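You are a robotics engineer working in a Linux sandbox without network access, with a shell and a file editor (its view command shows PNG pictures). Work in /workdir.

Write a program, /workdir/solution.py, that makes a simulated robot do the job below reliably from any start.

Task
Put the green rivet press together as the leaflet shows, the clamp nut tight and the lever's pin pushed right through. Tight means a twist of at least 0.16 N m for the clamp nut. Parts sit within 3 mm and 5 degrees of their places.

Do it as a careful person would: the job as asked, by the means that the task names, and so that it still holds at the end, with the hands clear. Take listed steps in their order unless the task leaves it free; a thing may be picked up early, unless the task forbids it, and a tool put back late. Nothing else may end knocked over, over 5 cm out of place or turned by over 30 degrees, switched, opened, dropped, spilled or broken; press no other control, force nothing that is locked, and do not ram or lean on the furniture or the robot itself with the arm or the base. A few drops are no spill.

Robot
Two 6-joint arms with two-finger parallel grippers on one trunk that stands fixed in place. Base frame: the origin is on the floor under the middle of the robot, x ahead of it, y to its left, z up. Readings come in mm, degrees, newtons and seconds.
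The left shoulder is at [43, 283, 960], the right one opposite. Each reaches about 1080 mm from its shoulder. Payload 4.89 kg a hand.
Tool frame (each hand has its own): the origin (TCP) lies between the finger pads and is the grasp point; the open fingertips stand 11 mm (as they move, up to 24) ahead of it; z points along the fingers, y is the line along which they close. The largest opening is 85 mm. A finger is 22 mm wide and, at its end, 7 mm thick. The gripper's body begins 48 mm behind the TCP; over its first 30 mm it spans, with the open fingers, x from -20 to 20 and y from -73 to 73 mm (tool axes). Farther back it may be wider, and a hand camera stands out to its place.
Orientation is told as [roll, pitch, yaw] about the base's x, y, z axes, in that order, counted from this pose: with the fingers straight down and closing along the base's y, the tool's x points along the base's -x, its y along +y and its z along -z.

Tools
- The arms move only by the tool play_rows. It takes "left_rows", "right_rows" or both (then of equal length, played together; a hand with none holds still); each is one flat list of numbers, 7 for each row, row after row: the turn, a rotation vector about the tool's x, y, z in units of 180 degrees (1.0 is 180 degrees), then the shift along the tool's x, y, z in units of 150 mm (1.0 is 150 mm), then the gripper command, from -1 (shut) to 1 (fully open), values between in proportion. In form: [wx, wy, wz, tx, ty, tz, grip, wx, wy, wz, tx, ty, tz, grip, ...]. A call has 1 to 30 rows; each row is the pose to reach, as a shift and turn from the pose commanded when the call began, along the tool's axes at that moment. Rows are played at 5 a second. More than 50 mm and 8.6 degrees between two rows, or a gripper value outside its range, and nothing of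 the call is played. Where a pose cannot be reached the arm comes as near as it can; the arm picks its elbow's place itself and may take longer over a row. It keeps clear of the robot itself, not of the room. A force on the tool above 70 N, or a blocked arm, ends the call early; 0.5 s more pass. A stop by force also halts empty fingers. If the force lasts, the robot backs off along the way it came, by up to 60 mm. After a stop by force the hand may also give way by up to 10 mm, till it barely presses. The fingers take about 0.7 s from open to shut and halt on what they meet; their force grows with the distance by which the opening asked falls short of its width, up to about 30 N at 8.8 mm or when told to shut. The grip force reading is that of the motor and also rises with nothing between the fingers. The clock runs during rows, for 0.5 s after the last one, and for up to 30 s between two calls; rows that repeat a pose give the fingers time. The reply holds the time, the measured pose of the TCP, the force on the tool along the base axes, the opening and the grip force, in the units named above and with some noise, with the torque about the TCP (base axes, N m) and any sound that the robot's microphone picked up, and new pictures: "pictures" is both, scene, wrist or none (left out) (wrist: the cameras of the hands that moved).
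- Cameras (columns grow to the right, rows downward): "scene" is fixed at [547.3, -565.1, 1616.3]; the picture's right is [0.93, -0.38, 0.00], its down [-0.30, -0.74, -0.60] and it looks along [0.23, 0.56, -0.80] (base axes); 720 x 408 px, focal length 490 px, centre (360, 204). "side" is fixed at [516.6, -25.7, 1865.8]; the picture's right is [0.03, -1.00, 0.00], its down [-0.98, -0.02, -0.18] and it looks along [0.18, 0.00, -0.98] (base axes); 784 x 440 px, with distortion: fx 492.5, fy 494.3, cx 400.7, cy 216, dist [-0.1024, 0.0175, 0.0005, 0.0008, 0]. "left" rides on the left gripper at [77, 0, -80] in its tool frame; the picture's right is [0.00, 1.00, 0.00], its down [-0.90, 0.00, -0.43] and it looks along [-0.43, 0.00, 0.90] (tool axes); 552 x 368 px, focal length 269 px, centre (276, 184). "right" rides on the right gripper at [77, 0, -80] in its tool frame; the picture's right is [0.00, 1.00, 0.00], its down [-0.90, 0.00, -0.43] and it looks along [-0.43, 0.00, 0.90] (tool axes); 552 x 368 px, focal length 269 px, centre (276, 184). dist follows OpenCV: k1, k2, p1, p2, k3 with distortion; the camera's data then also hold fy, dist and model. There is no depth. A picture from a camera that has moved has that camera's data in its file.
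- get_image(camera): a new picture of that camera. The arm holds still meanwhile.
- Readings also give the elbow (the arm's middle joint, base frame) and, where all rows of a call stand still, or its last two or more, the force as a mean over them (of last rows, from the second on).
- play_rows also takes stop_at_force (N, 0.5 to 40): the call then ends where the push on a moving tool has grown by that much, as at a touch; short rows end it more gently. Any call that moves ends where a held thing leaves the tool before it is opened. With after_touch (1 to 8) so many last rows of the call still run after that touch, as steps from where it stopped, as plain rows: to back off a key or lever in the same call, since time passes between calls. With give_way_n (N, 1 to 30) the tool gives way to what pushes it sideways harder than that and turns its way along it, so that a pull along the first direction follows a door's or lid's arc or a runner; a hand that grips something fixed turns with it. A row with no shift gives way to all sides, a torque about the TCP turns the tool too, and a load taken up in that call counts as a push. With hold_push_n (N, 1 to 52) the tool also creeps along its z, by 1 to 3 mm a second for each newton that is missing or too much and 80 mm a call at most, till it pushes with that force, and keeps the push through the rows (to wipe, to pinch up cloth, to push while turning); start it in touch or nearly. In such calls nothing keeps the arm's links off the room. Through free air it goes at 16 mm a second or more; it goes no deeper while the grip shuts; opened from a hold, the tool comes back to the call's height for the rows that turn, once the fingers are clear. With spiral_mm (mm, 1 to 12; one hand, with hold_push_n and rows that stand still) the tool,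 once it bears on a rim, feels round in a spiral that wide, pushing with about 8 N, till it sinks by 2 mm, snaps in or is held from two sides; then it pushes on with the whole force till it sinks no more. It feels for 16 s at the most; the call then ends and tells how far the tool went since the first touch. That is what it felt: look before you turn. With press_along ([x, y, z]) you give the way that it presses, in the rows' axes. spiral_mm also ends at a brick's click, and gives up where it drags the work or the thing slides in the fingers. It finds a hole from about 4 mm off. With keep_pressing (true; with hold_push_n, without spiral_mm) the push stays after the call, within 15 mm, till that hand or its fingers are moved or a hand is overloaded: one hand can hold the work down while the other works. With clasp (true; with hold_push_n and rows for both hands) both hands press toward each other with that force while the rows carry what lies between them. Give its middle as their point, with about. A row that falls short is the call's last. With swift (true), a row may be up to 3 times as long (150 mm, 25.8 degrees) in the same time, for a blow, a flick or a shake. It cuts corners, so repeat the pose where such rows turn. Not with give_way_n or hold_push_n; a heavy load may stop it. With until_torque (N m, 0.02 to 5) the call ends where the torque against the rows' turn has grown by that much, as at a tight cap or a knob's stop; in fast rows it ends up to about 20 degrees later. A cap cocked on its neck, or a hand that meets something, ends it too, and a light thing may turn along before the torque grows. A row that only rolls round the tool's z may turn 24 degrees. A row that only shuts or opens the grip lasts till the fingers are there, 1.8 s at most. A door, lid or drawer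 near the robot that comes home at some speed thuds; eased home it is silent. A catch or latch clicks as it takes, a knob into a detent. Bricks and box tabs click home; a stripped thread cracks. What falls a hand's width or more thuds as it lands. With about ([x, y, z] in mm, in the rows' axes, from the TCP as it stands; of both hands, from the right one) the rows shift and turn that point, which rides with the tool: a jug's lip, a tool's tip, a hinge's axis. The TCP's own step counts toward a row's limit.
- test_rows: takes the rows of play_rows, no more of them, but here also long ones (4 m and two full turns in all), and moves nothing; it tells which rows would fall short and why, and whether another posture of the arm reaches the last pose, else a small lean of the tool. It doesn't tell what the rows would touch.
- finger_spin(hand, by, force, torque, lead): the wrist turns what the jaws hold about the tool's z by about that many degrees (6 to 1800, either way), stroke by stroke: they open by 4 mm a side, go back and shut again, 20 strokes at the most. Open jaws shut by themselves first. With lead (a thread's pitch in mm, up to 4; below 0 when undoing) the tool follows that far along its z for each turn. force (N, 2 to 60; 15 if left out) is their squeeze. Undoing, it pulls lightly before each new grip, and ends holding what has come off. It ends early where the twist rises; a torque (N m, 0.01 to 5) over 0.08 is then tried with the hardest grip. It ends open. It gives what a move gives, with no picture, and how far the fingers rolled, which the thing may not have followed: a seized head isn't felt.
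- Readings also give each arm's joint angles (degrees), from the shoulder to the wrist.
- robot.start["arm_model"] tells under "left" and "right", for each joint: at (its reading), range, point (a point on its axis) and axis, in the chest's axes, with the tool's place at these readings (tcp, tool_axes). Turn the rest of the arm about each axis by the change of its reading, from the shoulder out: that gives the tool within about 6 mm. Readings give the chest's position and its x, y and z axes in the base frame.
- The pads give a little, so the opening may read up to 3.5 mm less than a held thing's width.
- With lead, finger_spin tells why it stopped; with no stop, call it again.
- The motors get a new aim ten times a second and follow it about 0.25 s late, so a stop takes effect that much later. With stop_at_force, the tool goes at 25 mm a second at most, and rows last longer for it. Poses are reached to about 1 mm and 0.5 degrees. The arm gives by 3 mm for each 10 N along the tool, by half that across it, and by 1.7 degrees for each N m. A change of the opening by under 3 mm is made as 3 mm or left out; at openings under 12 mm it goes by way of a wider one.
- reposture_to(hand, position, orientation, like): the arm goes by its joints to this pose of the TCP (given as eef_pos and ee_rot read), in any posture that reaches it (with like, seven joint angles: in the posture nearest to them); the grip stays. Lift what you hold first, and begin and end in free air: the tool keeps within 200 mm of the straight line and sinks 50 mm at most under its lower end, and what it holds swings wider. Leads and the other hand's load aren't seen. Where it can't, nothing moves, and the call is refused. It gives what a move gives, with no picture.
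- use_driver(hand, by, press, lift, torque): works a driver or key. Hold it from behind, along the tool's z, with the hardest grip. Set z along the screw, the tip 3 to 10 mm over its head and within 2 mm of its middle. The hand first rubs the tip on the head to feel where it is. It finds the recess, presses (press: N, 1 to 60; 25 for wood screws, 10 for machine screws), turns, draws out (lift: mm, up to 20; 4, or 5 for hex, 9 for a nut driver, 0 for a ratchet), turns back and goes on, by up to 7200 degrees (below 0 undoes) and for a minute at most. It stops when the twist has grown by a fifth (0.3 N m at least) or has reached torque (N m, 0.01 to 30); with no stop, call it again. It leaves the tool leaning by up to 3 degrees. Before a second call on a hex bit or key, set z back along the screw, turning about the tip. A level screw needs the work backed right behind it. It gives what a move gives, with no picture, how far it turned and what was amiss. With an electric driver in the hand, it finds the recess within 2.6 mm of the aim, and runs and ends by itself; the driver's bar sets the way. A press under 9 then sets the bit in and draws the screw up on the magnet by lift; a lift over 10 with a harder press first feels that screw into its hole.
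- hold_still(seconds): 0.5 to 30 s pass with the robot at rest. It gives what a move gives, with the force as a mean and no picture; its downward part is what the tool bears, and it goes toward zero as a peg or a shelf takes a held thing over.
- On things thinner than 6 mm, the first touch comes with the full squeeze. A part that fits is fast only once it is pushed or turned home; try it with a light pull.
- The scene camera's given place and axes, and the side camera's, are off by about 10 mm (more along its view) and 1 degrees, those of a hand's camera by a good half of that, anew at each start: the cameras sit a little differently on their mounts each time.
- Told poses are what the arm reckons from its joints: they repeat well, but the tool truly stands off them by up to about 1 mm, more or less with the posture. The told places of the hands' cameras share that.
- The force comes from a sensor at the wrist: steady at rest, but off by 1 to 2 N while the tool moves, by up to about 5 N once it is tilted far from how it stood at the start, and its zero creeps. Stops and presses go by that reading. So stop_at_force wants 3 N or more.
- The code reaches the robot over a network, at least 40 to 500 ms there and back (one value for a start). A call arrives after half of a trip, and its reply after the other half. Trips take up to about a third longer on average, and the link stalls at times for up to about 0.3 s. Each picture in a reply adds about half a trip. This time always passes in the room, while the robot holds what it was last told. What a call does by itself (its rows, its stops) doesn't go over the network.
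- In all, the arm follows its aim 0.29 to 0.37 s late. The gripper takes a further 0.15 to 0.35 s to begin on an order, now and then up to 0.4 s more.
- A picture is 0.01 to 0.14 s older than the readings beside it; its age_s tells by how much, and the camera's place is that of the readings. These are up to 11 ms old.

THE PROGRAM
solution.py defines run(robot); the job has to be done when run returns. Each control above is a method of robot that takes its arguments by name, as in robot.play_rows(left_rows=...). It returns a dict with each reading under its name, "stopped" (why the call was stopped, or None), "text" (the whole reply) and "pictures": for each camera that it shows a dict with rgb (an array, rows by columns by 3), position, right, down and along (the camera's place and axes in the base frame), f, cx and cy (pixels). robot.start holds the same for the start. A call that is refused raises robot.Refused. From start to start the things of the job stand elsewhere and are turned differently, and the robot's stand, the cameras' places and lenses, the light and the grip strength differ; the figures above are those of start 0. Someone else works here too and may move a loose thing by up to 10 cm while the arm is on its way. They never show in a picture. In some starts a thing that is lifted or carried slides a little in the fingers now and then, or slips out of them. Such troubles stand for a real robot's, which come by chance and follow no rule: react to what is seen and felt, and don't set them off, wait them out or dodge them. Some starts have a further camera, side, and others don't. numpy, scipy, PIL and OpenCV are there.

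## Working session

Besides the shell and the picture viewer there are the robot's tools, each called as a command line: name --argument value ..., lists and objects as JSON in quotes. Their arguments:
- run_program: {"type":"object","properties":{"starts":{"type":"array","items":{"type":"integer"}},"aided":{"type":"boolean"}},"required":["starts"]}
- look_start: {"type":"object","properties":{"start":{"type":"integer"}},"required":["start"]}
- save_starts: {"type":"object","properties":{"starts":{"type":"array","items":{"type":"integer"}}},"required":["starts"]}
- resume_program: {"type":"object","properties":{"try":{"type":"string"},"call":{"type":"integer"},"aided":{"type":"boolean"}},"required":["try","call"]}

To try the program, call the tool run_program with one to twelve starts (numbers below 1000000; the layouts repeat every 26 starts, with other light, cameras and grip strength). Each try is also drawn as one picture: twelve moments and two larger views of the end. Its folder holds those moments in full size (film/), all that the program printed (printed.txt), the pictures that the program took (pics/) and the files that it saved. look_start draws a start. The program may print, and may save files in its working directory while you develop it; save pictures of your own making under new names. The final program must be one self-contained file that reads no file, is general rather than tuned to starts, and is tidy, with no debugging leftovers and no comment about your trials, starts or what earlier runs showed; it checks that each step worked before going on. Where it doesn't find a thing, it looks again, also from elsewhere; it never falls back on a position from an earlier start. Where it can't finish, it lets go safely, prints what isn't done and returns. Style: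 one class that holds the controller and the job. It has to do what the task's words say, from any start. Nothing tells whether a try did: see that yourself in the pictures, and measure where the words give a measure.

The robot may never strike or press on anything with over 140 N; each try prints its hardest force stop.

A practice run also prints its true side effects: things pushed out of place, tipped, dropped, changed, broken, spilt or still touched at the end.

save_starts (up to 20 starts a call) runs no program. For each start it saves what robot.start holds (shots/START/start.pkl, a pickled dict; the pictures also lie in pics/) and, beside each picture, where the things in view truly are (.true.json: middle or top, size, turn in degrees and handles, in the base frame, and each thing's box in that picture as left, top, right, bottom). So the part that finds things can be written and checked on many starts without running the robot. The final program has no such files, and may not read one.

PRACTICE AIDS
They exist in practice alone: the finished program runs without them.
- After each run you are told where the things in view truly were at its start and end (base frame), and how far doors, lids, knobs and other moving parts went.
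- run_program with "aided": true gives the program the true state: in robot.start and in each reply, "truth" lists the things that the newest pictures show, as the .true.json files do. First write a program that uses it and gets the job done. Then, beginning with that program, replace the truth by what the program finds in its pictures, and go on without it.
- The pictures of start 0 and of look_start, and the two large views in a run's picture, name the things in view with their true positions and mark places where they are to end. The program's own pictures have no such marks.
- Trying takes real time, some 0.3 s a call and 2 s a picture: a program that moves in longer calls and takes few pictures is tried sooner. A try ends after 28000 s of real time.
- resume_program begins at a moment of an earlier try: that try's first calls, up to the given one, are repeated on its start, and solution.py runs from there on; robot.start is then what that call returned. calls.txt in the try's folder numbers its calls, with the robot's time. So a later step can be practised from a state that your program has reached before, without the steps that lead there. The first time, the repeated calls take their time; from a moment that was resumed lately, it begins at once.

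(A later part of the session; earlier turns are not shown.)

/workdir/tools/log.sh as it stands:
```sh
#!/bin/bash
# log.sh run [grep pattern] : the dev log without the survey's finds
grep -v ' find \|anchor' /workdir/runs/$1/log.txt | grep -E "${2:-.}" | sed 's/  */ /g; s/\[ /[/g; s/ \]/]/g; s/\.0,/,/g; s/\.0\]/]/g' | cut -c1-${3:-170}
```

run_program --starts '[3,5,8,9,10,11,12,13]' --aided true

```text
start 3: the program ran to its end; ended at 1108 s after 483 calls; force stops 0; side effects: none; picture: runs/038_start3/film.png
truly, at the start (base frame, mm): brass rivet die middle [880.0, -70.0, 793.0], turned -90.0 degrees; die guard middle [632.0, 390.0, 749.0], turned 24.0 degrees; column collar middle [918.0, 234.0, 770.0], turned -154.0 degrees; press head middle [843.0, 488.0, 786.0], turned 100.0 degrees; return spring middle [706.0, 30.0, 755.0], turned 87.0 degrees; press ram middle [715.0, 246.0, 787.0], turned -3.0 degrees; press lever middle [771.0, -125.0, 751.0], turned -79.0 degrees; pivot pin middle [864.0, -193.0, 748.0], turned -98.0 degrees; clamp nut middle [845.0, 299.0, 748.0], turned -113.0 degrees
truly, at the end (base frame, mm): brass rivet die middle [790.0, 100.0, 763.0], turned -90.0 degrees; die guard middle [790.0, 100.0, 769.0], turned -36.0 degrees; column collar middle [790.0, 200.0, 790.0], turned -64.0 degrees; press head middle [790.0, 160.0, 866.0], turned -90.0 degrees; return spring middle [790.0, 99.0, 864.0], turned 103.0 degrees; press ram middle [791.0, 100.0, 844.0], turned -93.0 degrees; press lever middle [790.0, 34.0, 897.0], turned -90.0 degrees; pivot pin middle [780.0, 136.0, 901.0], turned -90.0 degrees; clamp nut middle [790.0, 200.0, 858.0], turned -86.0 degrees
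[483 1108s] END cpu 155

start 5: the program ran to its end; ended at 1195 s after 516 calls; force stops 0; side effects: none; picture: runs/038_start5/film.png
truly, at the start (base frame, mm): brass rivet die middle [880.0, -270.0, 793.0], turned -90.0 degrees; die guard middle [905.0, 139.0, 749.0], turned -94.0 degrees; column collar middle [639.0, -32.0, 770.0], turned 152.0 degrees; press head middle [697.0, 249.0, 786.0], turned -165.0 degrees; return spring middle [791.0, -355.0, 755.0], turned 54.0 degrees; press ram middle [727.0, -331.0, 787.0], turned 54.0 degrees; press lever middle [620.0, -255.0, 751.0], turned 100.0 degrees; pivot pin middle [953.0, -273.0, 748.0], turned -60.0 degrees; clamp nut middle [907.0, -5.0, 748.0], turned 115.0 degrees
truly, at the end (base frame, mm): brass rivet die middle [790.0, -100.0, 763.0], turned -45.0 degrees; die guard middle [790.0, -100.0, 769.0], turned -79.0 degrees; column collar middle [790.0, 0.0, 790.0], turned -178.0 degrees; press head middle [791.0, -40.0, 866.0], turned -90.0 degrees; return spring middle [791.0, -100.0, 864.0], turned 134.0 degrees; press ram middle [791.0, -100.0, 844.0], turned 114.0 degrees; press lever middle [790.0, -167.0, 897.0], turned -90.0 degrees; pivot pin middle [780.0, -64.0, 901.0], turned -90.0 degrees; clamp nut middle [790.0, 0.0, 858.0], turned 114.0 degrees
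[516 1195s] END cpu 165

start 8: the program ran to its end; ended at 1078 s after 523 calls; force stops 0; side effects: none; picture: runs/038_start8/film.png
truly, at the start (base frame, mm): brass rivet die middle [880.0, -70.0, 793.0], turned -90.0 degrees; die guard middle [756.0, 591.0, 749.0], turned 3.0 degrees; column collar middle [944.0, -17.0, 770.0], turned 163.0 degrees; press head middle [778.0, 465.0, 786.0], turned -163.0 degrees; return spring middle [931.0, 231.0, 755.0], turned -142.0 degrees; press ram middle [827.0, -1.0, 787.0], turned 177.0 degrees; press lever middle [651.0, 22.0, 751.0], turned 61.0 degrees; pivot pin middle [745.0, -248.0, 748.0], turned -93.0 degrees; clamp nut middle [894.0, 337.0, 748.0], turned 17.0 degrees
truly, at the end (base frame, mm): brass rivet die middle [790.0, 100.0, 763.0], turned -90.0 degrees; die guard middle [790.0, 100.0, 769.0], turned -72.0 degrees; column collar middle [790.0, 200.0, 790.0], turned -165.0 degrees; press head middle [791.0, 160.0, 866.0], turned -89.0 degrees; return spring middle [792.0, 98.0, 864.0], turned -16.0 degrees; press ram middle [791.0, 99.0, 844.0], turned -92.0 degrees; press lever middle [791.0, 32.0, 898.0], turned -90.0 degrees; pivot pin middle [780.0, 135.0, 901.0], turned -89.0 degrees; clamp nut middle [790.0, 200.0, 858.0], turned -16.0 degrees
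[523 1078s] END cpu 140

start 9: the program ran to its end; ended at 2097 s after 910 calls; force stops 0; side effects: none; picture: runs/038_start9/film.png
truly, at the start (base frame, mm): brass rivet die middle [880.0, -220.0, 793.0], turned -90.0 degrees; die guard middle [861.0, 223.0, 749.0], turned 65.0 degrees; column collar middle [884.0, 119.0, 770.0], turned -85.0 degrees; press head middle [729.0, 259.0, 786.0], turned 98.0 degrees; return spring middle [665.0, -339.0, 755.0], turned -75.0 degrees; press ram middle [748.0, -421.0, 787.0], turned -63.0 degrees; press lever middle [753.0, -267.0, 751.0], turned 100.0 degrees; pivot pin middle [951.0, -257.0, 748.0], turned -82.0 degrees; clamp nut middle [999.0, 98.0, 748.0], turned 172.0 degrees
truly, at the end (base frame, mm): brass rivet die middle [790.0, -50.0, 763.0], turned -46.0 degrees; die guard middle [790.0, -51.0, 769.0], turned 23.0 degrees; column collar middle [790.0, 49.0, 790.0], turned -159.0 degrees; press head middle [791.0, 11.0, 866.0], turned -89.0 degrees; return spring middle [792.0, -50.0, 864.0], turned 30.0 degrees; press ram middle [792.0, -50.0, 844.0], turned 12.0 degrees; press lever middle [761.0, -269.0, 751.0], turned 102.0 degrees; pivot pin middle [640.0, 0.0, 748.0], turned -94.0 degrees; clamp nut middle [790.0, 50.0, 858.0], turned 171.0 degrees
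Not done: lever, pin, straightening
[910 2097s] END cpu 347

start 10: the program ran to its end; ended at 1281 s after 530 calls; force stops 0; side effects: none; picture: runs/038_start10/film.png
truly, at the start (base frame, mm): brass rivet die middle [880.0, -120.0, 793.0], turned -90.0 degrees; die guard middle [640.0, 152.0, 749.0], turned -108.0 degrees; column collar middle [900.0, 141.0, 770.0], turned -126.0 degrees; press head middle [723.0, 365.0, 786.0], turned 22.0 degrees; return spring middle [939.0, 259.0, 755.0], turned -127.0 degrees; press ram middle [924.0, -1.0, 787.0], turned -108.0 degrees; press lever middle [725.0, -187.0, 751.0], turned -100.0 degrees; pivot pin middle [893.0, -256.0, 748.0], turned -123.0 degrees; clamp nut middle [886.0, 378.0, 748.0], turned 154.0 degrees
truly, at the end (base frame, mm): brass rivet die middle [790.0, 50.0, 763.0], turned -45.0 degrees; die guard middle [791.0, 50.0, 769.0], turned -92.0 degrees; column collar middle [790.0, 150.0, 790.0], turned 129.0 degrees; press head middle [790.0, 110.0, 866.0], turned -90.0 degrees; return spring middle [791.0, 49.0, 864.0], turned -38.0 degrees; press ram middle [790.0, 50.0, 844.0], turned -63.0 degrees; press lever middle [790.0, -17.0, 897.0], turned -90.0 degrees; pivot pin middle [780.0, 86.0, 901.0], turned -89.0 degrees; clamp nut middle [790.0, 150.0, 858.0], turned 106.0 degrees
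[530 1281s] END cpu 160

start 11: the program ran to its end; ended at 1439 s after 619 calls; force stops 0; side effects: none; picture: runs/038_start11/film.png
truly, at the start (base frame, mm): brass rivet die middle [880.0, -170.0, 793.0], turned -90.0 degrees; die guard middle [660.0, 248.0, 749.0], turned -60.0 degrees; column collar middle [682.0, 160.0, 770.0], turned 116.0 degrees; press head middle [944.0, 191.0, 786.0], turned 146.0 degrees; return spring middle [996.0, -35.0, 755.0], turned -146.0 degrees; press ram middle [889.0, -49.0, 787.0], turned -125.0 degrees; press lever middle [706.0, -104.0, 751.0], turned -33.0 degrees; pivot pin middle [778.0, -359.0, 748.0], turned -95.0 degrees; clamp nut middle [810.0, 297.0, 748.0], turned -108.0 degrees
truly, at the end (base frame, mm): brass rivet die middle [790.0, 0.0, 763.0], turned -135.0 degrees; die guard middle [790.0, 0.0, 769.0], turned -76.0 degrees; column collar middle [790.0, 99.0, 790.0], turned 57.0 degrees; press head middle [790.0, 60.0, 866.0], turned -90.0 degrees; return spring middle [790.0, 0.0, 864.0], turned -103.0 degrees; press ram middle [790.0, 0.0, 844.0], turned -79.0 degrees; press lever middle [790.0, -67.0, 898.0], turned -90.0 degrees; pivot pin middle [779.0, 36.0, 901.0], turned -89.0 degrees; clamp nut middle [790.0, 100.0, 858.0], turned -159.0 degrees
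[619 1439s] END cpu 200

start 12: the program ran to its end; ended at 1219 s after 552 calls; force stops 0; side effects: none; picture: runs/038_start12/film.png
truly, at the start (base frame, mm): brass rivet die middle [880.0, -70.0, 793.0], turned -90.0 degrees; die guard middle [800.0, 299.0, 749.0], turned -75.0 degrees; column collar middle [628.0, 168.0, 770.0], turned 6.0 degrees; press head middle [747.0, 462.0, 786.0], turned 109.0 degrees; return spring middle [965.0, -8.0, 755.0], turned 142.0 degrees; press ram middle [721.0, 156.0, 787.0], turned -113.0 degrees; press lever middle [702.0, -4.0, 751.0], turned 155.0 degrees; pivot pin middle [986.0, -175.0, 748.0], turned -71.0 degrees; clamp nut middle [949.0, 285.0, 748.0], turned -25.0 degrees
truly, at the end (base frame, mm): brass rivet die middle [790.0, 100.0, 763.0], turned -46.0 degrees; die guard middle [790.0, 100.0, 769.0], turned -45.0 degrees; column collar middle [790.0, 199.0, 790.0], turned 80.0 degrees; press head middle [790.0, 160.0, 866.0], turned -90.0 degrees; return spring middle [790.0, 99.0, 864.0], turned -157.0 degrees; press ram middle [791.0, 100.0, 844.0], turned -8.0 degrees; press lever middle [790.0, 32.0, 898.0], turned -90.0 degrees; pivot pin middle [779.0, 135.0, 901.0], turned -90.0 degrees; clamp nut middle [790.0, 200.0, 858.0], turned -74.0 degrees
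[552 1219s] END cpu 157

start 13: the program ran to its end; ended at 1274 s after 596 calls; force stops 0; side effects: none; picture: runs/038_start13/film.png
truly, at the start (base frame, mm): brass rivet die middle [880.0, -270.0, 793.0], turned -90.0 degrees; die guard middle [704.0, 135.0, 749.0], turned -82.0 degrees; column collar middle [912.0, -104.0, 770.0], turned -145.0 degrees; press head middle [688.0, 292.0, 786.0], turned -74.0 degrees; return spring middle [775.0, -345.0, 755.0], turned -174.0 degrees; press ram middle [945.0, -321.0, 787.0], turned -127.0 degrees; press lever middle [736.0, -166.0, 751.0], turned 158.0 degrees; pivot pin middle [917.0, -422.0, 748.0], turned -74.0 degrees; clamp nut middle [959.0, 278.0, 748.0], turned 60.0 degrees
truly, at the end (base frame, mm): brass rivet die middle [790.0, -100.0, 763.0], turned -91.0 degrees; die guard middle [790.0, -100.0, 769.0], turned -67.0 degrees; column collar middle [790.0, -1.0, 790.0], turned -102.0 degrees; press head middle [790.0, -39.0, 866.0], turned -90.0 degrees; return spring middle [790.0, -101.0, 864.0], turned -70.0 degrees; press ram middle [790.0, -100.0, 844.0], turned -66.0 degrees; press lever middle [790.0, -166.0, 898.0], turned -90.0 degrees; pivot pin middle [779.0, -63.0, 901.0], turned -90.0 degrees; clamp nut middle [790.0, 0.0, 858.0], turned 10.0 degrees
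[596 1274s] END cpu 157
```

```bash
cd /workdir; for s in 3 5 8 10 11 12 13; do echo == $s; tools/log.sh 038_start$s 'TROUBLE|LOSE|PECKS|DOUBT|STOP|SOUND|SHORT|RELAY|ROLL|nip|home|pinned|push pin|push lever|refind' 170; done
```

```text
== 3
 STOP 310 stopped in row 22 (left hand): the torque grew by the amount asked; the commanded pose is now the measured one
[334 820s] nip True -2 -2 -1 -1 -2 -1 8 9 11 13 14 16 15 17 17 19 21 23 21 22
[444 1039s] push lever 0.0 [0.8, 0.2, -2.9]
[453 1055s] push pin 1.1 [-3.8, 0.4, -0.7]
[456 1060s] pinned True [0.2 -1.3 0.1] [-0.7, -0.6, -2.7]
[461 1072s] home False [0.7 1.7 -23.9] [-4.1, 0, 2.3]
== 5
 STOP 312 stopped in row 21 (left hand): the torque grew by the amount asked; the commanded pose is now the measured one
[333 834s] nip True -1 -2 -1 -1 0 -1 12 14 14 16 16 16 18 20 22 21 24
[359 882s] hold spring gap 21.2 shift [1.2 0.2 -2.9] turn [-0. 0. 0.] sup 0.76 DOUBT err [-0.1 -0.7 1.] true [791, -100, 874] yaw 134 tilt 1
[412 989s] RELAY pin right cost 4.8 open 26 w 8 pick [959.7 -267.9 769.6] yaw 31 lean 10 -> [648.3 30. 769.5] yaw 0 lean 10 2s
[480 1128s] push lever 0.4 [0.2, 0.2, -1]
[487 1143s] push pin -0.3 [-5.2, -1.6, -1.5]
[490 1148s] pinned True [0.5 -0.6 -0.2] [-2, -1.4, -0.5]
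[495 1159s] home False [1.3 3. -24.6] [-5, -0.9, -0.8]
== 8
 STOP 328 stopped in row 20 (left hand): the torque grew by the amount asked; the commanded pose is now the measured one
[350 784s] nip True 0 0 0 0 0 -1 12 12 14 14 17 17 18 20 20 23 21 23
[386 835s] push spring PECKS 2.3 2.3 2.1 2.0 1.6 [-0.2, -0.9, -0.8]
[480 1008s] push lever PECKS 22.4 22.2 -0.7 [0.9, -0.3, -1.1]
[493 1030s] push pin PECKS 15.5 15.4 4.0 [-7.2, 0.4, -1.5]
[496 1034s] pinned True [0. -0.7 0.4] [2.3, 2, -0.7]
[501 1045s] home False [1.3 3.9 -25.6] [-3.6, 0, -0.4]
== 10
[191 502s] hold head gap 42.0 shift [-0.8 -0. 2.9] turn [0. 2.4 0.] sup 0.76 DOUBT err [-0.1 -0. 0.6] true [790, 110, 919] yaw -90 tilt 2
 STOP 336 stopped in row 21 (left hand): the torque grew by the amount asked; the commanded pose is now the measured one
[358 923s] nip True 4 4 5 4 4 3 16 17 19 20 22 22 24 24 26 26 29 29
[417 1049s] RELAY pin right cost 4.9 open 76 w 58 pick [891.3 -257.8 764.8] yaw 59 lean 10 -> [640.2 27. 764.7] yaw -270 lean 10 2s
 STOP 437 stopped in row 11 (right hand): the held thing left the tool; the commanded pose is now the measured one
[491 1202s] push lever -0.6 [-0.1, 0.3, -4]
[501 1223s] push pin PECKS 27.5 0.6 [-3.9, 2.8, 1.8]
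[504 1229s] pinned True [0.1 0.2 -0.2] [0.4, -1.8, -4.3]
[509 1241s] home False [0.6 2.5 -25.2] [-3.7, -2, 2.4]
== 11
 STOP 323 stopped in row 22 (left hand): the torque grew by the amount asked; the commanded pose is now the measured one
[346 930s] nip True -1 -1 -1 -1 -1 -1 12 15 14 15 17 18 3 3 3 3 17 26 25
[420 1058s] push ram PECKS 85.8 86.0 85.9 85.6 85.1 85.7 86.1 [-0.5, -0.3, 0.3]
[420 1058s] TROUBLE RuntimeError('the ram does not go in') ['logged', 'fit', 'insert', 'insert']
[429 1072s] hold ram gap 27.7 shift [0.5 -0.1 -0.3] turn [-0. 0. 0.] sup 0.69 DOUBT err [0.1 1.3 0.9] true [788, -1, 933] yaw -81 tilt 0
[457 1118s] push ram PECKS 86.0 86.4 85.9 75.4 0.9 [0.5, -0.8, 1]
[463 1132s] RELAY lever left cost 3.6 open 28 w 10 pick [661.9 -75.9 772.6] yaw -33 lean 10 -> [700.7 381.5 771.4] yaw -91 lean 10 1s
[488 1189s] RELAY pin right cost 2.9 open 36 w 18 pick [755.2 -357.2 769.5] yaw -7 lean 15 -> [617.2 30. 769.4] yaw 0 lean 15 1s
[573 1357s] push lever PECKS 21.9 -0.4 [-0.8, -0.3, -3.2]
[590 1386s] push pin PECKS 21.1 20.9 3.2 [-7.4, 0.6, 1.1]
[593 1390s] pinned True [0. -0.2 0.5] [2.3, 2, -4]
[598 1402s] home False [1.2 2.8 -25.6] [-3.3, -0.7, 0.9]
== 12
[119 302s] push die PECKS 12.3 13.5 13.5 13.4 -0.4 [0.1, 0.4, 1.1]
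 STOP 327 stopped in row 19 (left hand): the torque grew by the amount asked; the commanded pose is now the measured one
[349 835s] nip True 0 0 0 0 0 1 11 14 15 17 18 19 19 21 22 22 24 24
[389 902s] hold spring gap 21.5 shift [-3.2 0.2 0.3] turn [-0. -0. 0.] sup 0.54 DOUBT err [0.6 4.2 -0.] true [789, 101, 864] yaw -158 tilt 1
[389 902s] push spring PECKS 3.1 3.4 3.2 3.1 0.2 [-0.2, 0.6, 2.4]
[425 988s] RELAY pin right cost 3.0 open 36 w 18 pick [965.7 -184. 768.5] yaw 18 lean 15 -> [617.3 150. 768.8] yaw 0 lean 15 1s
[501 1136s] push lever -1.2 [-0.7, 0.4, -3.3]
[518 1163s] push pin PECKS 6.7 7.8 2.6 [-4.5, 2, 0.3]
[521 1168s] pinned True [-1.2 -0.7 -0.9] [0, 1.8, -3.5]
[526 1179s] home False [0.6 3.7 -26.2] [-1.8, 1.2, 0.5]
== 13
 STOP 320 stopped in row 21 (left hand): the torque grew by the amount asked; the commanded pose is now the measured one
[343 823s] nip True 0 0 0 1 0 1 12 13 16 17 17 19 19 19 21 22 23 24 26
[402 935s] RELAY pin right cost 2.9 open 36 w 18 pick [894.1 -428.3 770.1] yaw 14 lean 15 -> [617.2 -30. 770.] yaw 0 lean 15 1s
[474 1072s] push lever 0.7 [-0.3, 0.2, -2.3]
[490 1098s] push pin PECKS 23.1 17.1 4.2 [-7.2, -0.3, 0.5]
[490 1098s] TROUBLE RuntimeError('the pin has shifted in the fingers') ['logged', 'hang_lever', 'insert', 'insert']
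[520 1147s] push lever PECKS 22.6 1.0 [0, 0, -2.6]
[525 1154s] hold pin gap 17.9 shift [-0.1 -0.3 -0.2] turn [0. 0. 0.] sup 0.78 DOUBT err [0.7 -0.3 0.9] true [739, -62, 902] yaw -91 tilt 88
[536 1169s] push pin PECKS 15.8 3.5 [-7.5, -0.1, 1]
[536 1169s] TROUBLE RuntimeError('the pin has shifted in the fingers') ['logged', 'hang_lever', 'insert', 'insert']
[558 1210s] push lever -0.1 [0.3, -0.3, -2.9]
[562 1216s] hold pin gap 17.9 shift [0. 0. -0.1] turn [0. 0. 0.1] sup 0.80 DOUBT err [1.1 -0.4 0.7] true [739, -62, 902] yaw -91 tilt 88
[567 1224s] push pin 1.9 [-6.6, -0.2, 0.4]
[570 1229s] pinned True [0.1 -0.5 -0.6] [1.8, -1.6, -2.4]
[575 1240s] home False [1.7 2.5 -25.1] [-4.3, -1.5, 1.6]
```

```bash
cd /workdir && tools/log.sh 038_start9 'TROUBLE|LOSE|PECKS|DOUBT|STOP|SOUND|SHORT|RELAY|ROLL|nip|home|pinned|push pin|push lever|refind|STEP' 170 | head -60;  tools/log.sh 038_start9 . 190 | sed -n '/STEP hang/,$p' | head -70
```

```text
[0 0s] STEP find_base cpu 0
[63 135s] STEP find_parts cpu 15
[91 265s] STEP fit die cpu 88
[118 312s] STEP fit guard cpu 96
[143 370s] STEP fit collar cpu 103
[171 428s] STEP fit head cpu 107
[197 482s] push head PECKS 16.9 7.5 6.1 [4.2, 1.7, -4.2]
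[201 488s] STEP fit nut cpu 110
[225 533s] STEP tighten cpu 115
 STOP 323 stopped in row 19 (left hand): the torque grew by the amount asked; the commanded pose is now the measured one
[342 852s] nip True 0 0 0 1 1 1 14 13 18 18 21 21 23 24 24
[345 855s] STEP fit spring cpu 115
[373 908s] STEP fit ram cpu 120
[399 968s] STEP hang_lever cpu 130
[399 968s] RELAY pin right cost 4.3 open 36 w 18 pick [933. -259.3 768.1] yaw 8 lean 0 -> [623.1 -0. 768.1] yaw 0 lean 0 2s
 STOP 456 stopped in row 7 (right hand): the held thing left the tool; the commanded pose is now the measured one
[456 1083s] TROUBLE RuntimeError('the right hand was stopped on its way') ['logged', 'hang_lever', 'present', 'travel']
[456 1083s] LOSE lever err [-1.1 1.8 136.2] true [754, -266, 796] yaw 100 tilt 2
[464 1101s] refind lever [757.8 -267.1 750.7] up 1.0 views 1 col 0.83 sup 0.77 err [-1.2 -1.1 -0.3] 11s
[467 1115s] refind lever [758. -267.4 750.2] up 1.0 views 2 col 0.88 sup 0.83 err [-1. -1.4 -0.8] 25s
 STOP 480 stopped in row 5 (right hand): the held thing left the tool; the commanded pose is now the measured one
[480 1163s] TROUBLE RuntimeError('the right hand was stopped on its way') ['logged', 'hang_lever', 'present', 'travel']
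[480 1163s] LOSE lever err [-0.3 0.3 89.6] true [759, -266, 797] yaw 101 tilt 1
[488 1180s] refind lever [762.3 -266.9 750.2] up 1.0 views 1 col 0.82 sup 0.81 err [-0.7 -0.9 -0.8] 11s
[491 1194s] refind lever [762.2 -267. 750.2] up 1.0 views 2 col 0.90 sup 0.85 err [-0.8 -1. -0.8] 26s
 STOP 504 stopped in row 4 (right hand): the held thing left the tool; the commanded pose is now the measured one
[504 1244s] TROUBLE RuntimeError('the right hand was stopped on its way') ['logged', 'hang_lever', 'present', 'travel']
[504 1244s] LOSE lever err [0.3 0.7 79.5] true [763, -266, 796] yaw 100 tilt 1
[522 1290s] refind lever [767.3 -269.7 750.7] up 0.9 views 1 col 0.71 sup 0.83 err [-0.7 -0.7 -1.3] 11s
[525 1304s] refind lever [767.3 -269.9 750.7] up 0.9 views 2 col 0.78 sup 0.83 err [-0.7 -0.9 -1.3] 24s
[525 1304s] ROLL 23.18554805562389
[532 1345s] LOSE lever err [-0.7 -0.9 -1.3] true [768, -269, 752] yaw 102 tilt 27
[536 1350s] refind lever [763.7 -270.9 750.1] up 1.0 views 1 col 0.77 sup 0.82 err [-0.3 -0.9 -0.9] 12s
[539 1364s] refind lever [763.8 -270.9 750.1] up 1.0 views 2 col 0.90 sup 0.82 err [-0.2 -0.9 -0.9] 25s
[587 1486s] push lever -0.9 [-0.1, -0.5, -2.8]
[603 1516s] push pin PECKS 27.6 16.1 6.2 4.6 [-7.5, 1.2, -0.2]
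[603 1516s] TROUBLE RuntimeError('the pin does not sit right in the hand') ['insert', 'insert', 'check_hold', 'check_hold']
[627 1561s] push lever -0.1 [-0.6, 0, -2.6]
[631 1568s] hold pin gap 16.0 shift [1.1 -0.2 0.5] turn [-0. -0. -0.] sup 0.44 DOUBT err [-1. -1.1 -0.4] true [740, -13, 906] yaw -89 tilt 91
[651 1598s] push pin PECKS 30.6 18.6 7.0 5.0 [-8.3, 1.8, 1.6]
[651 1598s] TROUBLE RuntimeError('the pin has shifted in the fingers') ['logged', 'hang_lever', 'insert', 'insert']
[672 1640s] push lever 0.8 [-0.6, -0.4, -2.3]
[676 1647s] hold pin gap 16.0 shift [-0.1 0.4 0.1] turn [-0. -0. -0.] sup 0.54 DOUBT err [-0.8 -0.7 0.] true [741, -13, 901] yaw -90 tilt 90
[698 1685s] push pin PECKS 24.4 23.4 21.3 21.8 21.7 21.5 21.4 [-0.7, 0, -1.5]
[698 1685s] TROUBLE RuntimeError('the pin does not go in') ['logged', 'hang_lever', 'insert', 'insert']
[778 1849s] push lever -0.8 [-1.2, -0.6, -3.1]
[795 1881s] push pin PECKS 22.4 22.8 7.0 4.6 [-7.2, 0.5, 0.8]
[795 1881s] TROUBLE RuntimeError('the pin has shifted in the fingers') ['logged', 'hang_lever', 'insert', 'insert']
[822 1929s] push lever -0.3 [-0.6, -0.1, -2.9]
[826 1935s] hold pin gap 18.0 shift [-0.6 0.5 -0.2] turn [0. 0. 0.] sup 0.67 DOUBT err [0.2 -0.1 -0.7] true [741, -13, 903] yaw -89 tilt 88
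[846 1969s] push pin PECKS 22.8 19.1 19.1 7.8 3.6 [-8.2, 0.3, 1]
[846 1969s] TROUBLE RuntimeError('the pin has shifted in the fingers') ['logged', 'hang_lever', 'insert', 'insert']
[885 2032s] push lever PECKS 21.9 22.1 21.8 22.0 22.1 [-0.3, -1.2, -3]
[885 2032s] TROUBLE RuntimeError('the lever does not go in') ['logged', 'hang_lever', 'insert', 'insert']
[399 968s] STEP hang_lever cpu 130
[399 968s] plan lever right cost 2.2 open 19 w 10 pick [749.6 -255.5 771.6] yaw -80 lean 20 -> [786.6 -127.5 928.4] yaw 89 lean 18 0s
[399 968s] plan pin none 0s
[399 968s] RELAY pin right cost 4.3 open 36 w 18 pick [933. -259.3 768.1] yaw 8 lean 0 -> [623.1 -0. 768.1] yaw 0 lean 0 2s
[402 976s] polish pin col 0.53 sup 0.76 err [-0.8 0.5 -0.7] true [951, -257, 748] yaw -82 tilt 90
[407 983s] polish pin col 0.40 sup 0.80 err [-0.6 0.8 -0.6] true [951, -257, 748] yaw -82 tilt 90
[413 992s] hold pin gap 18.0 shift [0.4 0.4 0.2] turn [0. -0. 0.] sup 0.84 err [-0.5 0.7 -0.3] true [951, -257, 793] yaw -83 tilt 90
[421 1012s] plan pin left cost 4.3 open 36 w 18 pick [617.2 0. 769.4] yaw 0 lean 15 -> [756.3 -13. 923.] yaw -1 lean 15 1s
[428 1032s] polish pin col 0.45 sup 0.79 err [-0.9 -0.8 -0.7] true [640, 1, 748] yaw -90 tilt 90
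[433 1039s] polish pin col 0.43 sup 0.78 err [-0.4 -0.7 -0.7] true [640, 1, 748] yaw -90 tilt 90
[439 1048s] hold pin gap 18.0 shift [-0.4 -0. 0.] turn [0. 0. 0.] sup 0.79 err [-0.4 -0.7 0.2] true [640, 1, 792] yaw -91 tilt 90
[439 1048s] plan lever right cost 2.2 open 19 w 10 pick [749.6 -255.5 771.6] yaw -80 lean 20 -> [786.6 -127.5 928.4] yaw 89 lean 18 0s
[445 1064s] polish lever col 0.41 sup 0.77 err [-0.3 0.5 0.5] true [753, -267, 751] yaw 100 tilt 1
[449 1070s] polish lever col 0.41 sup 0.81 err [-0.5 1.1 0.8] true [753, -267, 751] yaw 100 tilt 1
[455 1080s] hold lever gap 10.0 shift [0.8 0.1 0.4] turn [0. 0.2 0.6] sup 0.72 err [-0.9 0.9 0.5] true [754, -266, 796] yaw 100 tilt 2
 STOP 456 stopped in row 7 (right hand): the held thing left the tool; the commanded pose is now the measured one
[456 1083s] TROUBLE RuntimeError('the right hand was stopped on its way') ['logged', 'hang_lever', 'present', 'travel']
lever: the right hand was stopped on its way
[456 1083s] LOSE lever err [-1.1 1.8 136.2] true [754, -266, 796] yaw 100 tilt 2
[464 1101s] refind lever [757.8 -267.1 750.7] up 1.0 views 1 col 0.83 sup 0.77 err [-1.2 -1.1 -0.3] 11s
[467 1115s] refind lever [758. -267.4 750.2] up 1.0 views 2 col 0.88 sup 0.83 err [-1. -1.4 -0.8] 25s
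[467 1115s] plan lever right cost 1.6 open 28 w 10 pick [755.8 -255.3 770.7] yaw -79 lean 20 -> [786.6 -127.7 928.3] yaw 89 lean 18 0s
[470 1146s] polish lever col 0.40 sup 0.76 err [-0.5 -0.1 -0.5] true [759, -266, 751] yaw 100 tilt 9
[473 1151s] polish lever col 0.41 sup 0.75 err [-0.7 0.4 -0.] true [759, -266, 751] yaw 100 tilt 9
[479 1161s] hold lever gap 10.0 shift [0.2 0.2 -0.] turn [-0. -0.3 0.3] sup 0.63 err [-0.1 0.3 -0.8] true [759, -266, 797] yaw 101 tilt 1
 STOP 480 stopped in row 5 (right hand): the held thing left the tool; the commanded pose is now the measured one
[480 1163s] TROUBLE RuntimeError('the right hand was stopped on its way') ['logged', 'hang_lever', 'present', 'travel']
lever: the right hand was stopped on its way
[480 1163s] LOSE lever err [-0.3 0.3 89.6] true [759, -266, 797] yaw 101 tilt 1
[488 1180s] refind lever [762.3 -266.9 750.2] up 1.0 views 1 col 0.82 sup 0.81 err [-0.7 -0.9 -0.8] 11s
[491 1194s] refind lever [762.2 -267. 750.2] up 1.0 views 2 col 0.90 sup 0.85 err [-0.8 -1. -0.8] 26s
[491 1194s] plan lever right cost 1.5 open 28 w 10 pick [760.1 -254.8 770.7] yaw -79 lean 20 -> [786.6 -127.8 928.3] yaw 89 lean 18 0s
[494 1226s] polish lever col 0.40 sup 0.74 err [-0.3 0.1 -0.5] true [763, -266, 751] yaw 100 tilt 9
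[497 1231s] polish lever col 0.40 sup 0.74 err [-0.5 1. -0.1] true [763, -266, 751] yaw 100 tilt 9
[503 1241s] hold lever gap 10.0 shift [-0.1 0.1 0.1] turn [-0. -0.5 0.3] sup 0.68 err [-0.4 0.6 0.4] true [763, -266, 796] yaw 100 tilt 1
 STOP 504 stopped in row 4 (right hand): the held thing left the tool; the commanded pose is now the measured one
[504 1244s] TROUBLE RuntimeError('the right hand was stopped on its way') ['logged', 'hang_lever', 'present', 'travel']
lever: the right hand was stopped on its way
[504 1244s] LOSE lever err [0.3 0.7 79.5] true [763, -266, 796] yaw 100 tilt 1
[522 1290s] refind lever [767.3 -269.7 750.7] up 0.9 views 1 col 0.71 sup 0.83 err [-0.7 -0.7 -1.3] 11s
[525 1304s] refind lever [767.3 -269.9 750.7] up 0.9 views 2 col 0.78 sup 0.83 err [-0.7 -0.9 -1.3] 24s
[525 1304s] ROLL 23.18554805562389
[532 1345s] LOSE lever err [-0.7 -0.9 -1.3] true [768, -269, 752] yaw 102 tilt 27
[536 1350s] refind lever [763.7 -270.9 750.1] up 1.0 views 1 col 0.77 sup 0.82 err [-0.3 -0.9 -0.9] 12s
[539 1364s] refind lever [763.8 -270.9 750.1] up 1.0 views 2 col 0.90 sup 0.82 err [-0.2 -0.9 -0.9] 25s
[539 1364s] plan lever right cost 1.5 open 28 w 10 pick [761.3 -258.8 770.7] yaw -77 lean 20 -> [786.6 -127.7 928.3] yaw 89 lean 18 0s
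[539 1364s] plan pin left cost 4.3 open 36 w 18 pick [616.8 0.5 769.3] yaw -0 lean 15 -> [756.3 -13. 923.] yaw -1 lean 15 1s
[546 1406s] polish pin col 0.48 sup 0.73 err [-0.6 -0.2 -0.8] true [640, 0, 748] yaw -92 tilt 90
[549 1410s] polish pin col 0.47 sup 0.79 err [-0.4 -0. -0.8] true [640, 0, 748] yaw -92 tilt 90
[555 1420s] hold pin gap 18.0 shift [-0.6 0. -0.3] turn [0. 0. 0.] sup 0.82 err [-0.2 -0.8 -0.5] true [640, 1, 793] yaw -92 tilt 90
[555 1420s] plan lever right cost 1.5 open 28 w 10 pick [761.3 -258.8 770.7] yaw -77 lean 20 -> [786.6 -127.7 928.3] yaw 89 lean 18 0s
[560 1435s] polish lever col 0.42 sup 0.76 err [0.2 0.1 -0.6] true [764, -270, 751] yaw 102 tilt 9
[564 1441s] polish lever col 0.40 sup 0.74 err [-0. 1. -0.2] true [764, -270, 751] yaw 102 tilt 9
[570 1451s] hold lever gap 10.0 shift [-0.4 0.2 0.1] turn [0. -0.8 0.4] sup 0.72 err [-0.2 1.5 -0.4] true [765, -271, 796] yaw 102 tilt 1
[576 1470s] ACROSS lever [785, -38.9, 981.6] [0, -40.1, -30.2] 10s
[578 1470s] head [-0.2 0.9 59.8] [0. 0.3 -0.1] sup 0.74 err [-0. -0.6 -0.8] true [790, 11, 866] yaw -91 tilt 1
[578 1470s] hold lever gap 10.0 shift [-0.8 0.4 -0.4] turn [0.1 -1.4 0.3] sup 0.81 err [-1.4 -0.6 0.3] true [787, -143, 915] yaw -91 tilt 2
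[579 1474s] correct lever 5.83 [3.4 0.2 -0.9] [-1.6 -0. 1.1]
[581 1474s] head [-0.5 0.7 60.2] [-0. 0.5 -0.7] sup 0.75 err [-0.5 -0.4 -0.5] true [790, 11, 866] yaw -91 tilt 1
[581 1474s] hold lever gap 10.0 shift [-0.1 0. 0.] turn [0. 0. -0.] sup 0.81 err [-0.6 -0.5 0.5] true [789, -143, 914] yaw -90 tilt 3
[582 1477s] correct lever 3.05 [-1.7 -0.4 -0.4] [-0.1 -0.2 -0.8]
[584 1477s] head [-0.6 0.7 60.2] [0. 0.5 -0.6] sup 0.73 err [-0.5 -0.3 -0.5] true [790, 11, 866] yaw -91 tilt 1
[584 1477s] hold lever gap 10.0 shift [-0.1 0. 0.1] turn [0. 0. -0.] sup 0.81 err [-0.9 -0.7 0.3] true [788, -143, 914] yaw -91 tilt 4
[585 1480s] correct lever 0.77 [0.4 -0.1 -0.3] [0. 0.4 0.2]
[587 1486s] head [-0.6 0.7 60.2] [0. 0.5 -0.6] sup 0.34 err [-0.5 -0.3 -0.5] true [790, 11, 866] yaw -91 tilt 1
[587 1486s] hold lever gap 10.0 shift [0.5 0. -0.1] turn [0. 0. -0.1] sup 0.76 err [-1.2 -1.6 0.7] true [789, -115, 906] yaw -91 tilt 4
[587 1486s] push lever -0.9 [-0.1, -0.5, -2.8]
[591 1492s] head [-0.4 0.8 60.1] [0. 0.6 -0.6] sup 0.73 err [-0.4 -0.5 -0.7] true [790, 11, 866] yaw -91 tilt 1
[591 1492s] hold pin gap 18.0 shift [-0.8 0.1 -0.2] turn [0. 0. 0.] sup 0.71 err [-0.2 -0.5 0.3] true [741, -12, 901] yaw -90 tilt 87
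[592 1494s] correct pin 1.08 [-0.5 -0.7 -0.5] [0. 0.1 -0.1]
```

```bash
cd /workdir && tools/log.sh 038_start9 . 190 | sed -n '/^\[592/,$p' | grep -v 'plan \|polish' | head -120
```

```text
[592 1494s] correct pin 1.08 [-0.5 -0.7 -0.5] [0. 0.1 -0.1]
[603 1516s] head [-0.2 0.9 60.3] [0. 0.3 1.9] sup 0.69 err [-0.6 -0.6 -0.3] true [792, 11, 866] yaw -88 tilt 1
[603 1516s] push pin PECKS 27.6 16.1 6.2 4.6 [-7.5, 1.2, -0.2]
[603 1516s] TROUBLE RuntimeError('the pin does not sit right in the hand') ['insert', 'insert', 'check_hold', 'check_hold']
lever: the pin does not sit right in the hand
[616 1545s] ACROSS lever [788.1, -39.9, 980.2] [-0.2, -40.1, -29.8] 11s
[618 1545s] head [-0.3 -0.2 60.3] [-0.1 0.6 0.4] sup 0.71 err [-0.6 -0.6 -0.4] true [790, 11, 866] yaw -90 tilt 1
[618 1545s] hold lever gap 10.0 shift [0.2 0. 0.4] turn [0. -0.5 -0.1] sup 0.85 err [-0.8 -0.9 -0.3] true [796, -143, 915] yaw -88 tilt 3
[619 1549s] correct lever 8.81 [-5.7 -0.4 -0.9] [-0.2 0.1 -1.7]
[621 1549s] head [-0.4 -0.2 60.2] [-0.1 0.6 0.4] sup 0.73 err [-0.6 -0.5 -0.5] true [790, 11, 866] yaw -90 tilt 1
[621 1549s] hold lever gap 10.0 shift [-0.2 0. 0.1] turn [0. -0. -0.] sup 0.84 err [-0.8 -0.7 0.4] true [791, -143, 913] yaw -89 tilt 3
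[622 1552s] correct lever 1.27 [-0.4 -0.3 0.5] [-0.3 0.1 -0.2]
[624 1552s] head [-0.4 -0.2 60.2] [-0.1 0.6 0.4] sup 0.74 err [-0.6 -0.5 -0.5] true [790, 11, 866] yaw -90 tilt 1
[624 1552s] hold lever gap 10.0 shift [0.1 -0. -0.1] turn [0. -0. 0.] sup 0.83 err [-1.1 -0.5 -0.2] true [791, -144, 914] yaw -90 tilt 4
[625 1556s] correct lever 1.02 [-0.1 0.3 -0.2] [0.3 -0.2 0.4]
[627 1561s] head [-0.4 -0.2 60.2] [-0.1 0.6 0.4] sup 0.31 err [-0.6 -0.5 -0.5] true [790, 11, 866] yaw -90 tilt 1
[627 1561s] hold lever gap 10.0 shift [0.2 0. -0.2] turn [0. 0.2 -0.] sup 0.73 err [-0.6 -1. 0.4] true [790, -116, 907] yaw -89 tilt 3
[627 1561s] push lever -0.1 [-0.6, 0, -2.6]
[631 1568s] head [-0.2 0.7 60.] [0. 0.6 0.5] sup 0.68 err [0.3 -0.8 -0.8] true [790, 11, 866] yaw -90 tilt 1
[631 1568s] hold pin gap 16.0 shift [1.1 -0.2 0.5] turn [-0. -0. -0.] sup 0.44 DOUBT err [-1. -1.1 -0.4] true [740, -13, 906] yaw -89 tilt 91
[633 1568s] head [-0.2 0.8 59.9] [0. 0.4 -0.2] sup 0.67 err [-0.1 -0.6 -0.7] true [790, 11, 866] yaw -90 tilt 1
[633 1568s] hold pin gap 16.0 shift [1.1 -0.2 0.5] turn [-0. -0. -0.] sup 0.42 err [-1. -1.1 -0.5] true [740, -13, 906] yaw -89 tilt 91
[634 1572s] correct pin 5.12 [1.7 0.9 -4.6] [-0. -0.1 -0.6]
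[636 1572s] head [-0.2 0.6 60.] [-0. 0.4 -0.2] sup 0.72 err [-0.3 -0.6 -0.6] true [790, 11, 866] yaw -90 tilt 1
[636 1572s] hold pin gap 16.0 shift [0. -0.1 0.2] turn [-0. 0. -0.] sup 0.47 err [-0.7 -0.9 -0.9] true [742, -13, 901] yaw -90 tilt 91
[637 1574s] correct pin 1.26 [-0.7 0.5 0.9] [-0. -0. -0.1]
[639 1574s] head [-0.2 0.7 59.8] [-0. 0.3 -0.3] sup 0.70 err [-0.3 -0.6 -0.7] true [790, 11, 866] yaw -90 tilt 1
[639 1574s] hold pin gap 16.0 shift [-0.1 -0. 0.1] turn [-0. -0. 0.] sup 0.45 err [-1.6 -1.3 -0.2] true [742, -12, 902] yaw -90 tilt 91
[640 1577s] correct pin 1.00 [0.1 0.1 -1.] [-0. -0. -0.3]
[651 1598s] head [-0.1 0.9 60.2] [0. 0.3 2.] sup 0.69 err [-0.6 -0.6 -0.3] true [792, 11, 866] yaw -88 tilt 1
[651 1598s] hold pin gap 16.0 shift [0.1 -0.2 0.] turn [-0. -0. 0.] sup 0.56 err [-1.5 -1.5 -0.2] true [776, -14, 900] yaw -90 tilt 91
[651 1598s] push pin PECKS 30.6 18.6 7.0 5.0 [-8.3, 1.8, 1.6]
[651 1598s] TROUBLE RuntimeError('the pin has shifted in the fingers') ['logged', 'hang_lever', 'insert', 'insert']
lever: the pin has shifted in the fingers
[664 1628s] ACROSS lever [788.7, -39.2, 980.3] [0, -39.9, -30.2] 11s
[666 1628s] head [-0.1 0.3 60.3] [-0. 0.5 0.3] sup 0.73 err [-0.3 -0.8 -0.4] true [790, 11, 866] yaw -90 tilt 1
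[666 1628s] hold lever gap 10.0 shift [-0.3 0. 0.3] turn [0. -0.3 -0.] sup 0.84 err [-1.5 -1.3 0.3] true [797, -142, 915] yaw -88 tilt 3
[667 1632s] correct lever 9.05 [-6. -1.1 -1.3] [0. 0. -1.6]
[669 1632s] head [-0.1 0.3 60.2] [-0.1 0.5 0.3] sup 0.74 err [-0.2 -0.7 -0.5] true [790, 11, 866] yaw -90 tilt 1
[669 1632s] hold lever gap 10.0 shift [-0. -0. 0.1] turn [0. 0. 0.] sup 0.84 err [-0.6 -1.1 0.1] true [791, -143, 914] yaw -89 tilt 3
[670 1636s] correct lever 1.02 [-0.6 -0.1 0.] [-0.1 0. -0.2]
[672 1640s] head [-0.1 0.3 60.2] [-0.1 0.5 0.3] sup 0.16 err [-0.2 -0.7 -0.5] true [790, 11, 866] yaw -90 tilt 1
[672 1640s] hold lever gap 10.0 shift [0.2 -0. -0.2] turn [0. 0.1 0.] sup 0.76 err [-1.4 -0.4 0.1] true [791, -117, 907] yaw -90 tilt 3
[672 1640s] push lever 0.8 [-0.6, -0.4, -2.3]
[676 1647s] head [-0.1 0.4 60.] [0. 0.5 0.3] sup 0.66 err [-0.2 -0.8 -0.7] true [790, 11, 866] yaw -90 tilt 1
[676 1647s] hold pin gap 16.0 shift [-0.1 0.4 0.1] turn [-0. -0. -0.] sup 0.54 DOUBT err [-0.8 -0.7 0.] true [741, -13, 901] yaw -90 tilt 90
[678 1647s] head [-0.1 0.6 59.9] [-0. 0.3 0.] sup 0.64 err [-0.2 -0.6 -0.7] true [790, 11, 866] yaw -90 tilt 1
[678 1647s] hold pin gap 16.0 shift [-0.1 0.4 0.1] turn [-0. -0. -0.] sup 0.55 err [-0.7 -0.7 -0.] true [741, -13, 901] yaw -90 tilt 90
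[679 1651s] correct pin 0.67 [0.6 0.1 -0.1] [-0. -0.1 -0.3]
[698 1685s] push pin PECKS 24.4 23.4 21.3 21.8 21.7 21.5 21.4 [-0.7, 0, -1.5]
[698 1685s] TROUBLE RuntimeError('the pin does not go in') ['logged', 'hang_lever', 'insert', 'insert']
lever: the pin does not go in
[741 1779s] hold pin gap 18.0 shift [-0.8 0.1 -0.3] turn [0. 0. 0.] sup 0.84 err [0.6 -0.3 -0.6] true [640, 0, 793] yaw -93 tilt 90
[760 1814s] hold lever gap 10.0 shift [-0.4 0.3 0.] turn [0. -0.9 0.4] sup 0.69 err [-0.1 1.3 0.1] true [762, -271, 796] yaw 101 tilt 1
[767 1834s] ACROSS lever [787.2, -38.5, 981.2] [0.1, -40.3, -30.1] 11s
[769 1834s] head [-0.2 1. 59.8] [-0. 0.4 0.9] sup 0.76 err [-0.1 -0.6 -0.8] true [791, 11, 866] yaw -89 tilt 1
[769 1834s] hold lever gap 10.0 shift [-1.3 0.4 -0.1] turn [0. -1.7 0.4] sup 0.79 err [-1.2 -1. -0.] true [790, -142, 915] yaw -91 tilt 2
[770 1838s] correct lever 7.35 [4. -0.4 -0.5] [-1.6 -0.3 1.6]
[772 1838s] head [-0.6 0.2 60.3] [-0.1 0.5 0.9] sup 0.75 err [-0.9 -0.3 -0.4] true [791, 11, 866] yaw -89 tilt 1
[772 1838s] hold lever gap 10.0 shift [0.1 -0. 0.] turn [0. -0. 0.] sup 0.80 err [-1.5 -1.2 0.3] true [794, -143, 914] yaw -89 tilt 4
[773 1841s] correct lever 1.50 [-0.7 0.2 -0.3] [0.2 0.2 -0.3]
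[775 1841s] head [-0.6 0.3 60.3] [-0.1 0.6 0.9] sup 0.75 err [-0.8 -0.4 -0.4] true [791, 11, 866] yaw -89 tilt 1
[775 1841s] hold lever gap 10.0 shift [-0.1 0. 0.] turn [0. 0. -0.] sup 0.80 err [-1.2 -0.5 0.2] true [793, -143, 914] yaw -89 tilt 3
[776 1844s] correct lever 0.96 [0.2 -0.4 -0.2] [-0.3 0.1 0.2]
[778 1849s] head [0. 0.6 60.] [0. 0.3 1.] sup 0.44 err [-0.5 -0.8 -0.5] true [791, 11, 866] yaw -89 tilt 1
[778 1849s] hold lever gap 10.0 shift [0.3 0. -0.3] turn [0. 0. -0.] sup 0.75 err [-1.3 -1.3 0.1] true [793, -115, 907] yaw -89 tilt 4
[778 1849s] push lever -0.8 [-1.2, -0.6, -3.1]
[783 1857s] head [-0.4 1. 60.1] [0. 0.6 0.7] sup 0.72 err [-0.3 -0.6 -0.6] true [791, 11, 866] yaw -89 tilt 1
[783 1857s] hold pin gap 18.0 shift [-0.9 0.1 -0.1] turn [0. 0. 0.] sup 0.66 err [0.8 -0.2 0.4] true [742, -14, 901] yaw -89 tilt 87
[784 1859s] correct pin 1.09 [-0.9 0. -0.6] [0. -0.2 -0.4]
[795 1881s] head [-0.4 0.7 60.4] [0. 0.4 2.1] sup 0.71 err [-0.6 -0.4 -0.2] true [792, 11, 866] yaw -88 tilt 1
[795 1881s] hold pin gap 18.0 shift [-0.4 0.5 -0.4] turn [0. -0. -0.] sup 0.47 err [-0.1 0.1 -1.6] true [775, -14, 901] yaw -88 tilt 90
[795 1881s] push pin PECKS 22.4 22.8 7.0 4.6 [-7.2, 0.5, 0.8]
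[795 1881s] TROUBLE RuntimeError('the pin has shifted in the fingers') ['logged', 'hang_lever', 'insert', 'insert']
lever: the pin has shifted in the fingers
[808 1910s] ACROSS lever [788.4, -39.1, 981.4] [0.2, -39.8, -30] 11s
[810 1910s] head [-0.7 -0.1 60.3] [-0.1 0.5 0.8] sup 0.76 err [-0.3 -0.2 -0.4] true [790, 11, 866] yaw -89 tilt 1
[810 1910s] hold lever gap 10.0 shift [-0.4 -0. 0.1] turn [0. -0.5 -0.3] sup 0.84 err [-0.6 -0.6 -0.1] true [796, -143, 915] yaw -88 tilt 3
[811 1914s] correct lever 6.64 [-4.5 0.1 -0.7] [-0.7 -0.1 -1.2]
[813 1914s] head [-0.4 0.3 60.] [0. 0.3 1.1] sup 0.76 err [0.2 -0.3 -0.5] true [790, 11, 866] yaw -89 tilt 1
[813 1914s] hold lever gap 10.0 shift [0.3 -0. -0.1] turn [0. -0. 0.] sup 0.83 err [-0.6 -0.8 -0.] true [792, -143, 914] yaw -89 tilt 3
[814 1918s] correct lever 1.85 [1. 0.3 0.6] [-0.4 -0. 0.1]
[816 1918s] head [-0.6 0.3 60.2] [-0.1 0.5 0.7] sup 0.73 err [0. -0.3 -0.5] true [790, 11, 866] yaw -89 tilt 1
[816 1918s] hold lever gap 10.0 shift [-0. -0. -0.2] turn [0. -0. -0.] sup 0.86 err [-0.6 -0.6 0.1] true [793, -143, 914] yaw -89 tilt 4
[817 1921s] correct lever 1.68 [-1. -0.3 -0.3] [0.2 0.2 -0.2]
[819 1921s] head [-0.6 0.3 60.2] [-0.1 0.5 0.7] sup 0.76 err [0.1 -0.3 -0.4] true [790, 11, 866] yaw -89 tilt 1
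[819 1921s] hold lever gap 10.0 shift [-0.2 0. 0.3] turn [0. 0. -0.] sup 0.82 err [-1.6 -0.8 0.5] true [793, -143, 914] yaw -89 tilt 4
[820 1924s] correct lever 1.18 [-0.2 -0.1 -0.5] [0.2 0.3 -0.3]
[822 1929s] head [-0.6 0.3 60.2] [-0.1 0.5 0.7] sup 0.21 err [0.1 -0.3 -0.4] true [790, 11, 866] yaw -89 tilt 1
[822 1929s] hold lever gap 10.0 shift [0.3 -0. -0.2] turn [-0. 0.1 -0.] sup 0.79 err [-1.4 -1. 0.4] true [792, -115, 907] yaw -90 tilt 4
[822 1929s] push lever -0.3 [-0.6, -0.1, -2.9]
[826 1935s] head [-0.4 0.4 60.] [0. 0.7 0.8] sup 0.72 err [0.2 -0.6 -0.8] true [790, 11, 866] yaw -89 tilt 1
[826 1935s] hold pin gap 18.0 shift [-0.6 0.5 -0.2] turn [0. 0. 0.] sup 0.67 DOUBT err [0.2 -0.1 -0.7] true [741, -13, 903] yaw -89 tilt 88
[828 1935s] head [-0.4 0.3 60.1] [0. 0.4 0.3] sup 0.67 err [-0.3 -0.5 -0.6] true [790, 11, 866] yaw -89 tilt 1
[828 1935s] hold pin gap 18.0 shift [-0.6 0.5 -0.2] turn [0. 0. 0.] sup 0.68 err [0.2 -0.1 -0.7] true [741, -13, 903] yaw -89 tilt 88
[829 1939s] correct pin 1.60 [-0.4 -0.6 -1.4] [0. -0. -0.1]
[831 1939s] head [-0.4 0.5 60.1] [0.1 0.5 0.7] sup 0.69 err [0.1 -0.5 -0.5] true [790, 11, 866] yaw -89 tilt 1
[831 1939s] hold pin gap 18.0 shift [-0. 0. -0.] turn [0. 0. 0.] sup 0.66 err [0.5 -0.1 0.1] true [741, -13, 901] yaw -89 tilt 88
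[832 1942s] correct pin 1.18 [-0.1 -1.1 -0.2] [0. -0. 0.2]
[846 1969s] head [-0.4 0.8 60.3] [0. 0.4 2.] sup 0.69 err [-0.6 -0.4 -0.3] true [792, 11, 866] yaw -88 tilt 1
[846 1969s] hold pin gap 16.0 shift [2. -0.9 0.6] turn [29. -0. -7.7] sup 0.44 err [-0.9 -0.8 -0.4] true [775, -14, 900] yaw -89 tilt 92
[846 1969s] push pin PECKS 22.8 19.1 19.1 7.8 3.6 [-8.2, 0.3, 1]
[846 1969s] TROUBLE RuntimeError('the pin has shifted in the fingers') ['logged', 'hang_lever', 'insert', 'insert']
lever: the pin has shifted in the fingers
[860 2000s] ACROSS lever [788, -38.7, 980.5] [0, -39.8, -30] 10s
[862 2000s] head [-0.5 0.3 60.3] [-0.1 0.5 1.] sup 0.72 err [-0.7 -0.4 -0.4] true [791, 11, 866] yaw -89 tilt 1
[862 2000s] hold lever gap 10.0 shift [0. 0. 0.2] turn [0. -0.3 -0.] sup 0.87 err [-1.4 -0.9 -0.2] true [797, -143, 915] yaw -88 tilt 3
[863 2003s] correct lever 5.60 [-3.4 0. -0.8] [-0.3 0.4 -1.2]
[865 2003s] head [-0.4 0.3 60.2] [-0.1 0.5 1.2] sup 0.74 err [-0.6 -0.5 -0.5] true [791, 11, 866] yaw -89 tilt 1
[865 2003s] hold lever gap 10.0 shift [-0. -0. -0.] turn [0. -0. -0.] sup 0.84 err [-0.7 -0.4 0.3] true [794, -144, 914] yaw -89 tilt 4
[866 2006s] correct lever 1.46 [-0.1 0.3 -0.5] [0.1 0. 0.6]
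[868 2006s] head [-0.3 0.3 60.] [-0. 0.4 1.3] sup 0.75 err [-0.5 -0.5 -0.6] true [791, 11, 866] yaw -89 tilt 1
[868 2006s] hold lever gap 10.0 shift [0.1 0. 0.1] turn [0. 0.1 -0.] sup 0.84 err [-0.9 -0.5 0.6] true [793, -143, 913] yaw -89 tilt 4
[869 2009s] correct lever 1.83 [1.4 -0.4 0.5] [0.1 0. 0.2]
[871 2009s] head [-0.5 0.4 60.2] [-0.1 0.5 1.] sup 0.72 err [-0.6 -0.4 -0.5] true [791, 11, 866] yaw -89 tilt 1
[871 2009s] hold lever gap 10.0 shift [-0.3 -0. 0.] turn [0. -0. 0.] sup 0.82 err [-0.8 -1. -0.] true [794, -143, 914] yaw -88 tilt 3
[872 2012s] correct lever 2.19 [-0.9 0.4 0.2] [-0.5 0. -0.6]
[885 2032s] push lever PECKS 21.9 22.1 21.8 22.0 22.1 [-0.3, -1.2, -3]
[885 2032s] TROUBLE RuntimeError('the lever does not go in') ['logged', 'hang_lever', 'insert', 'insert']
lever: the lever does not go in
```

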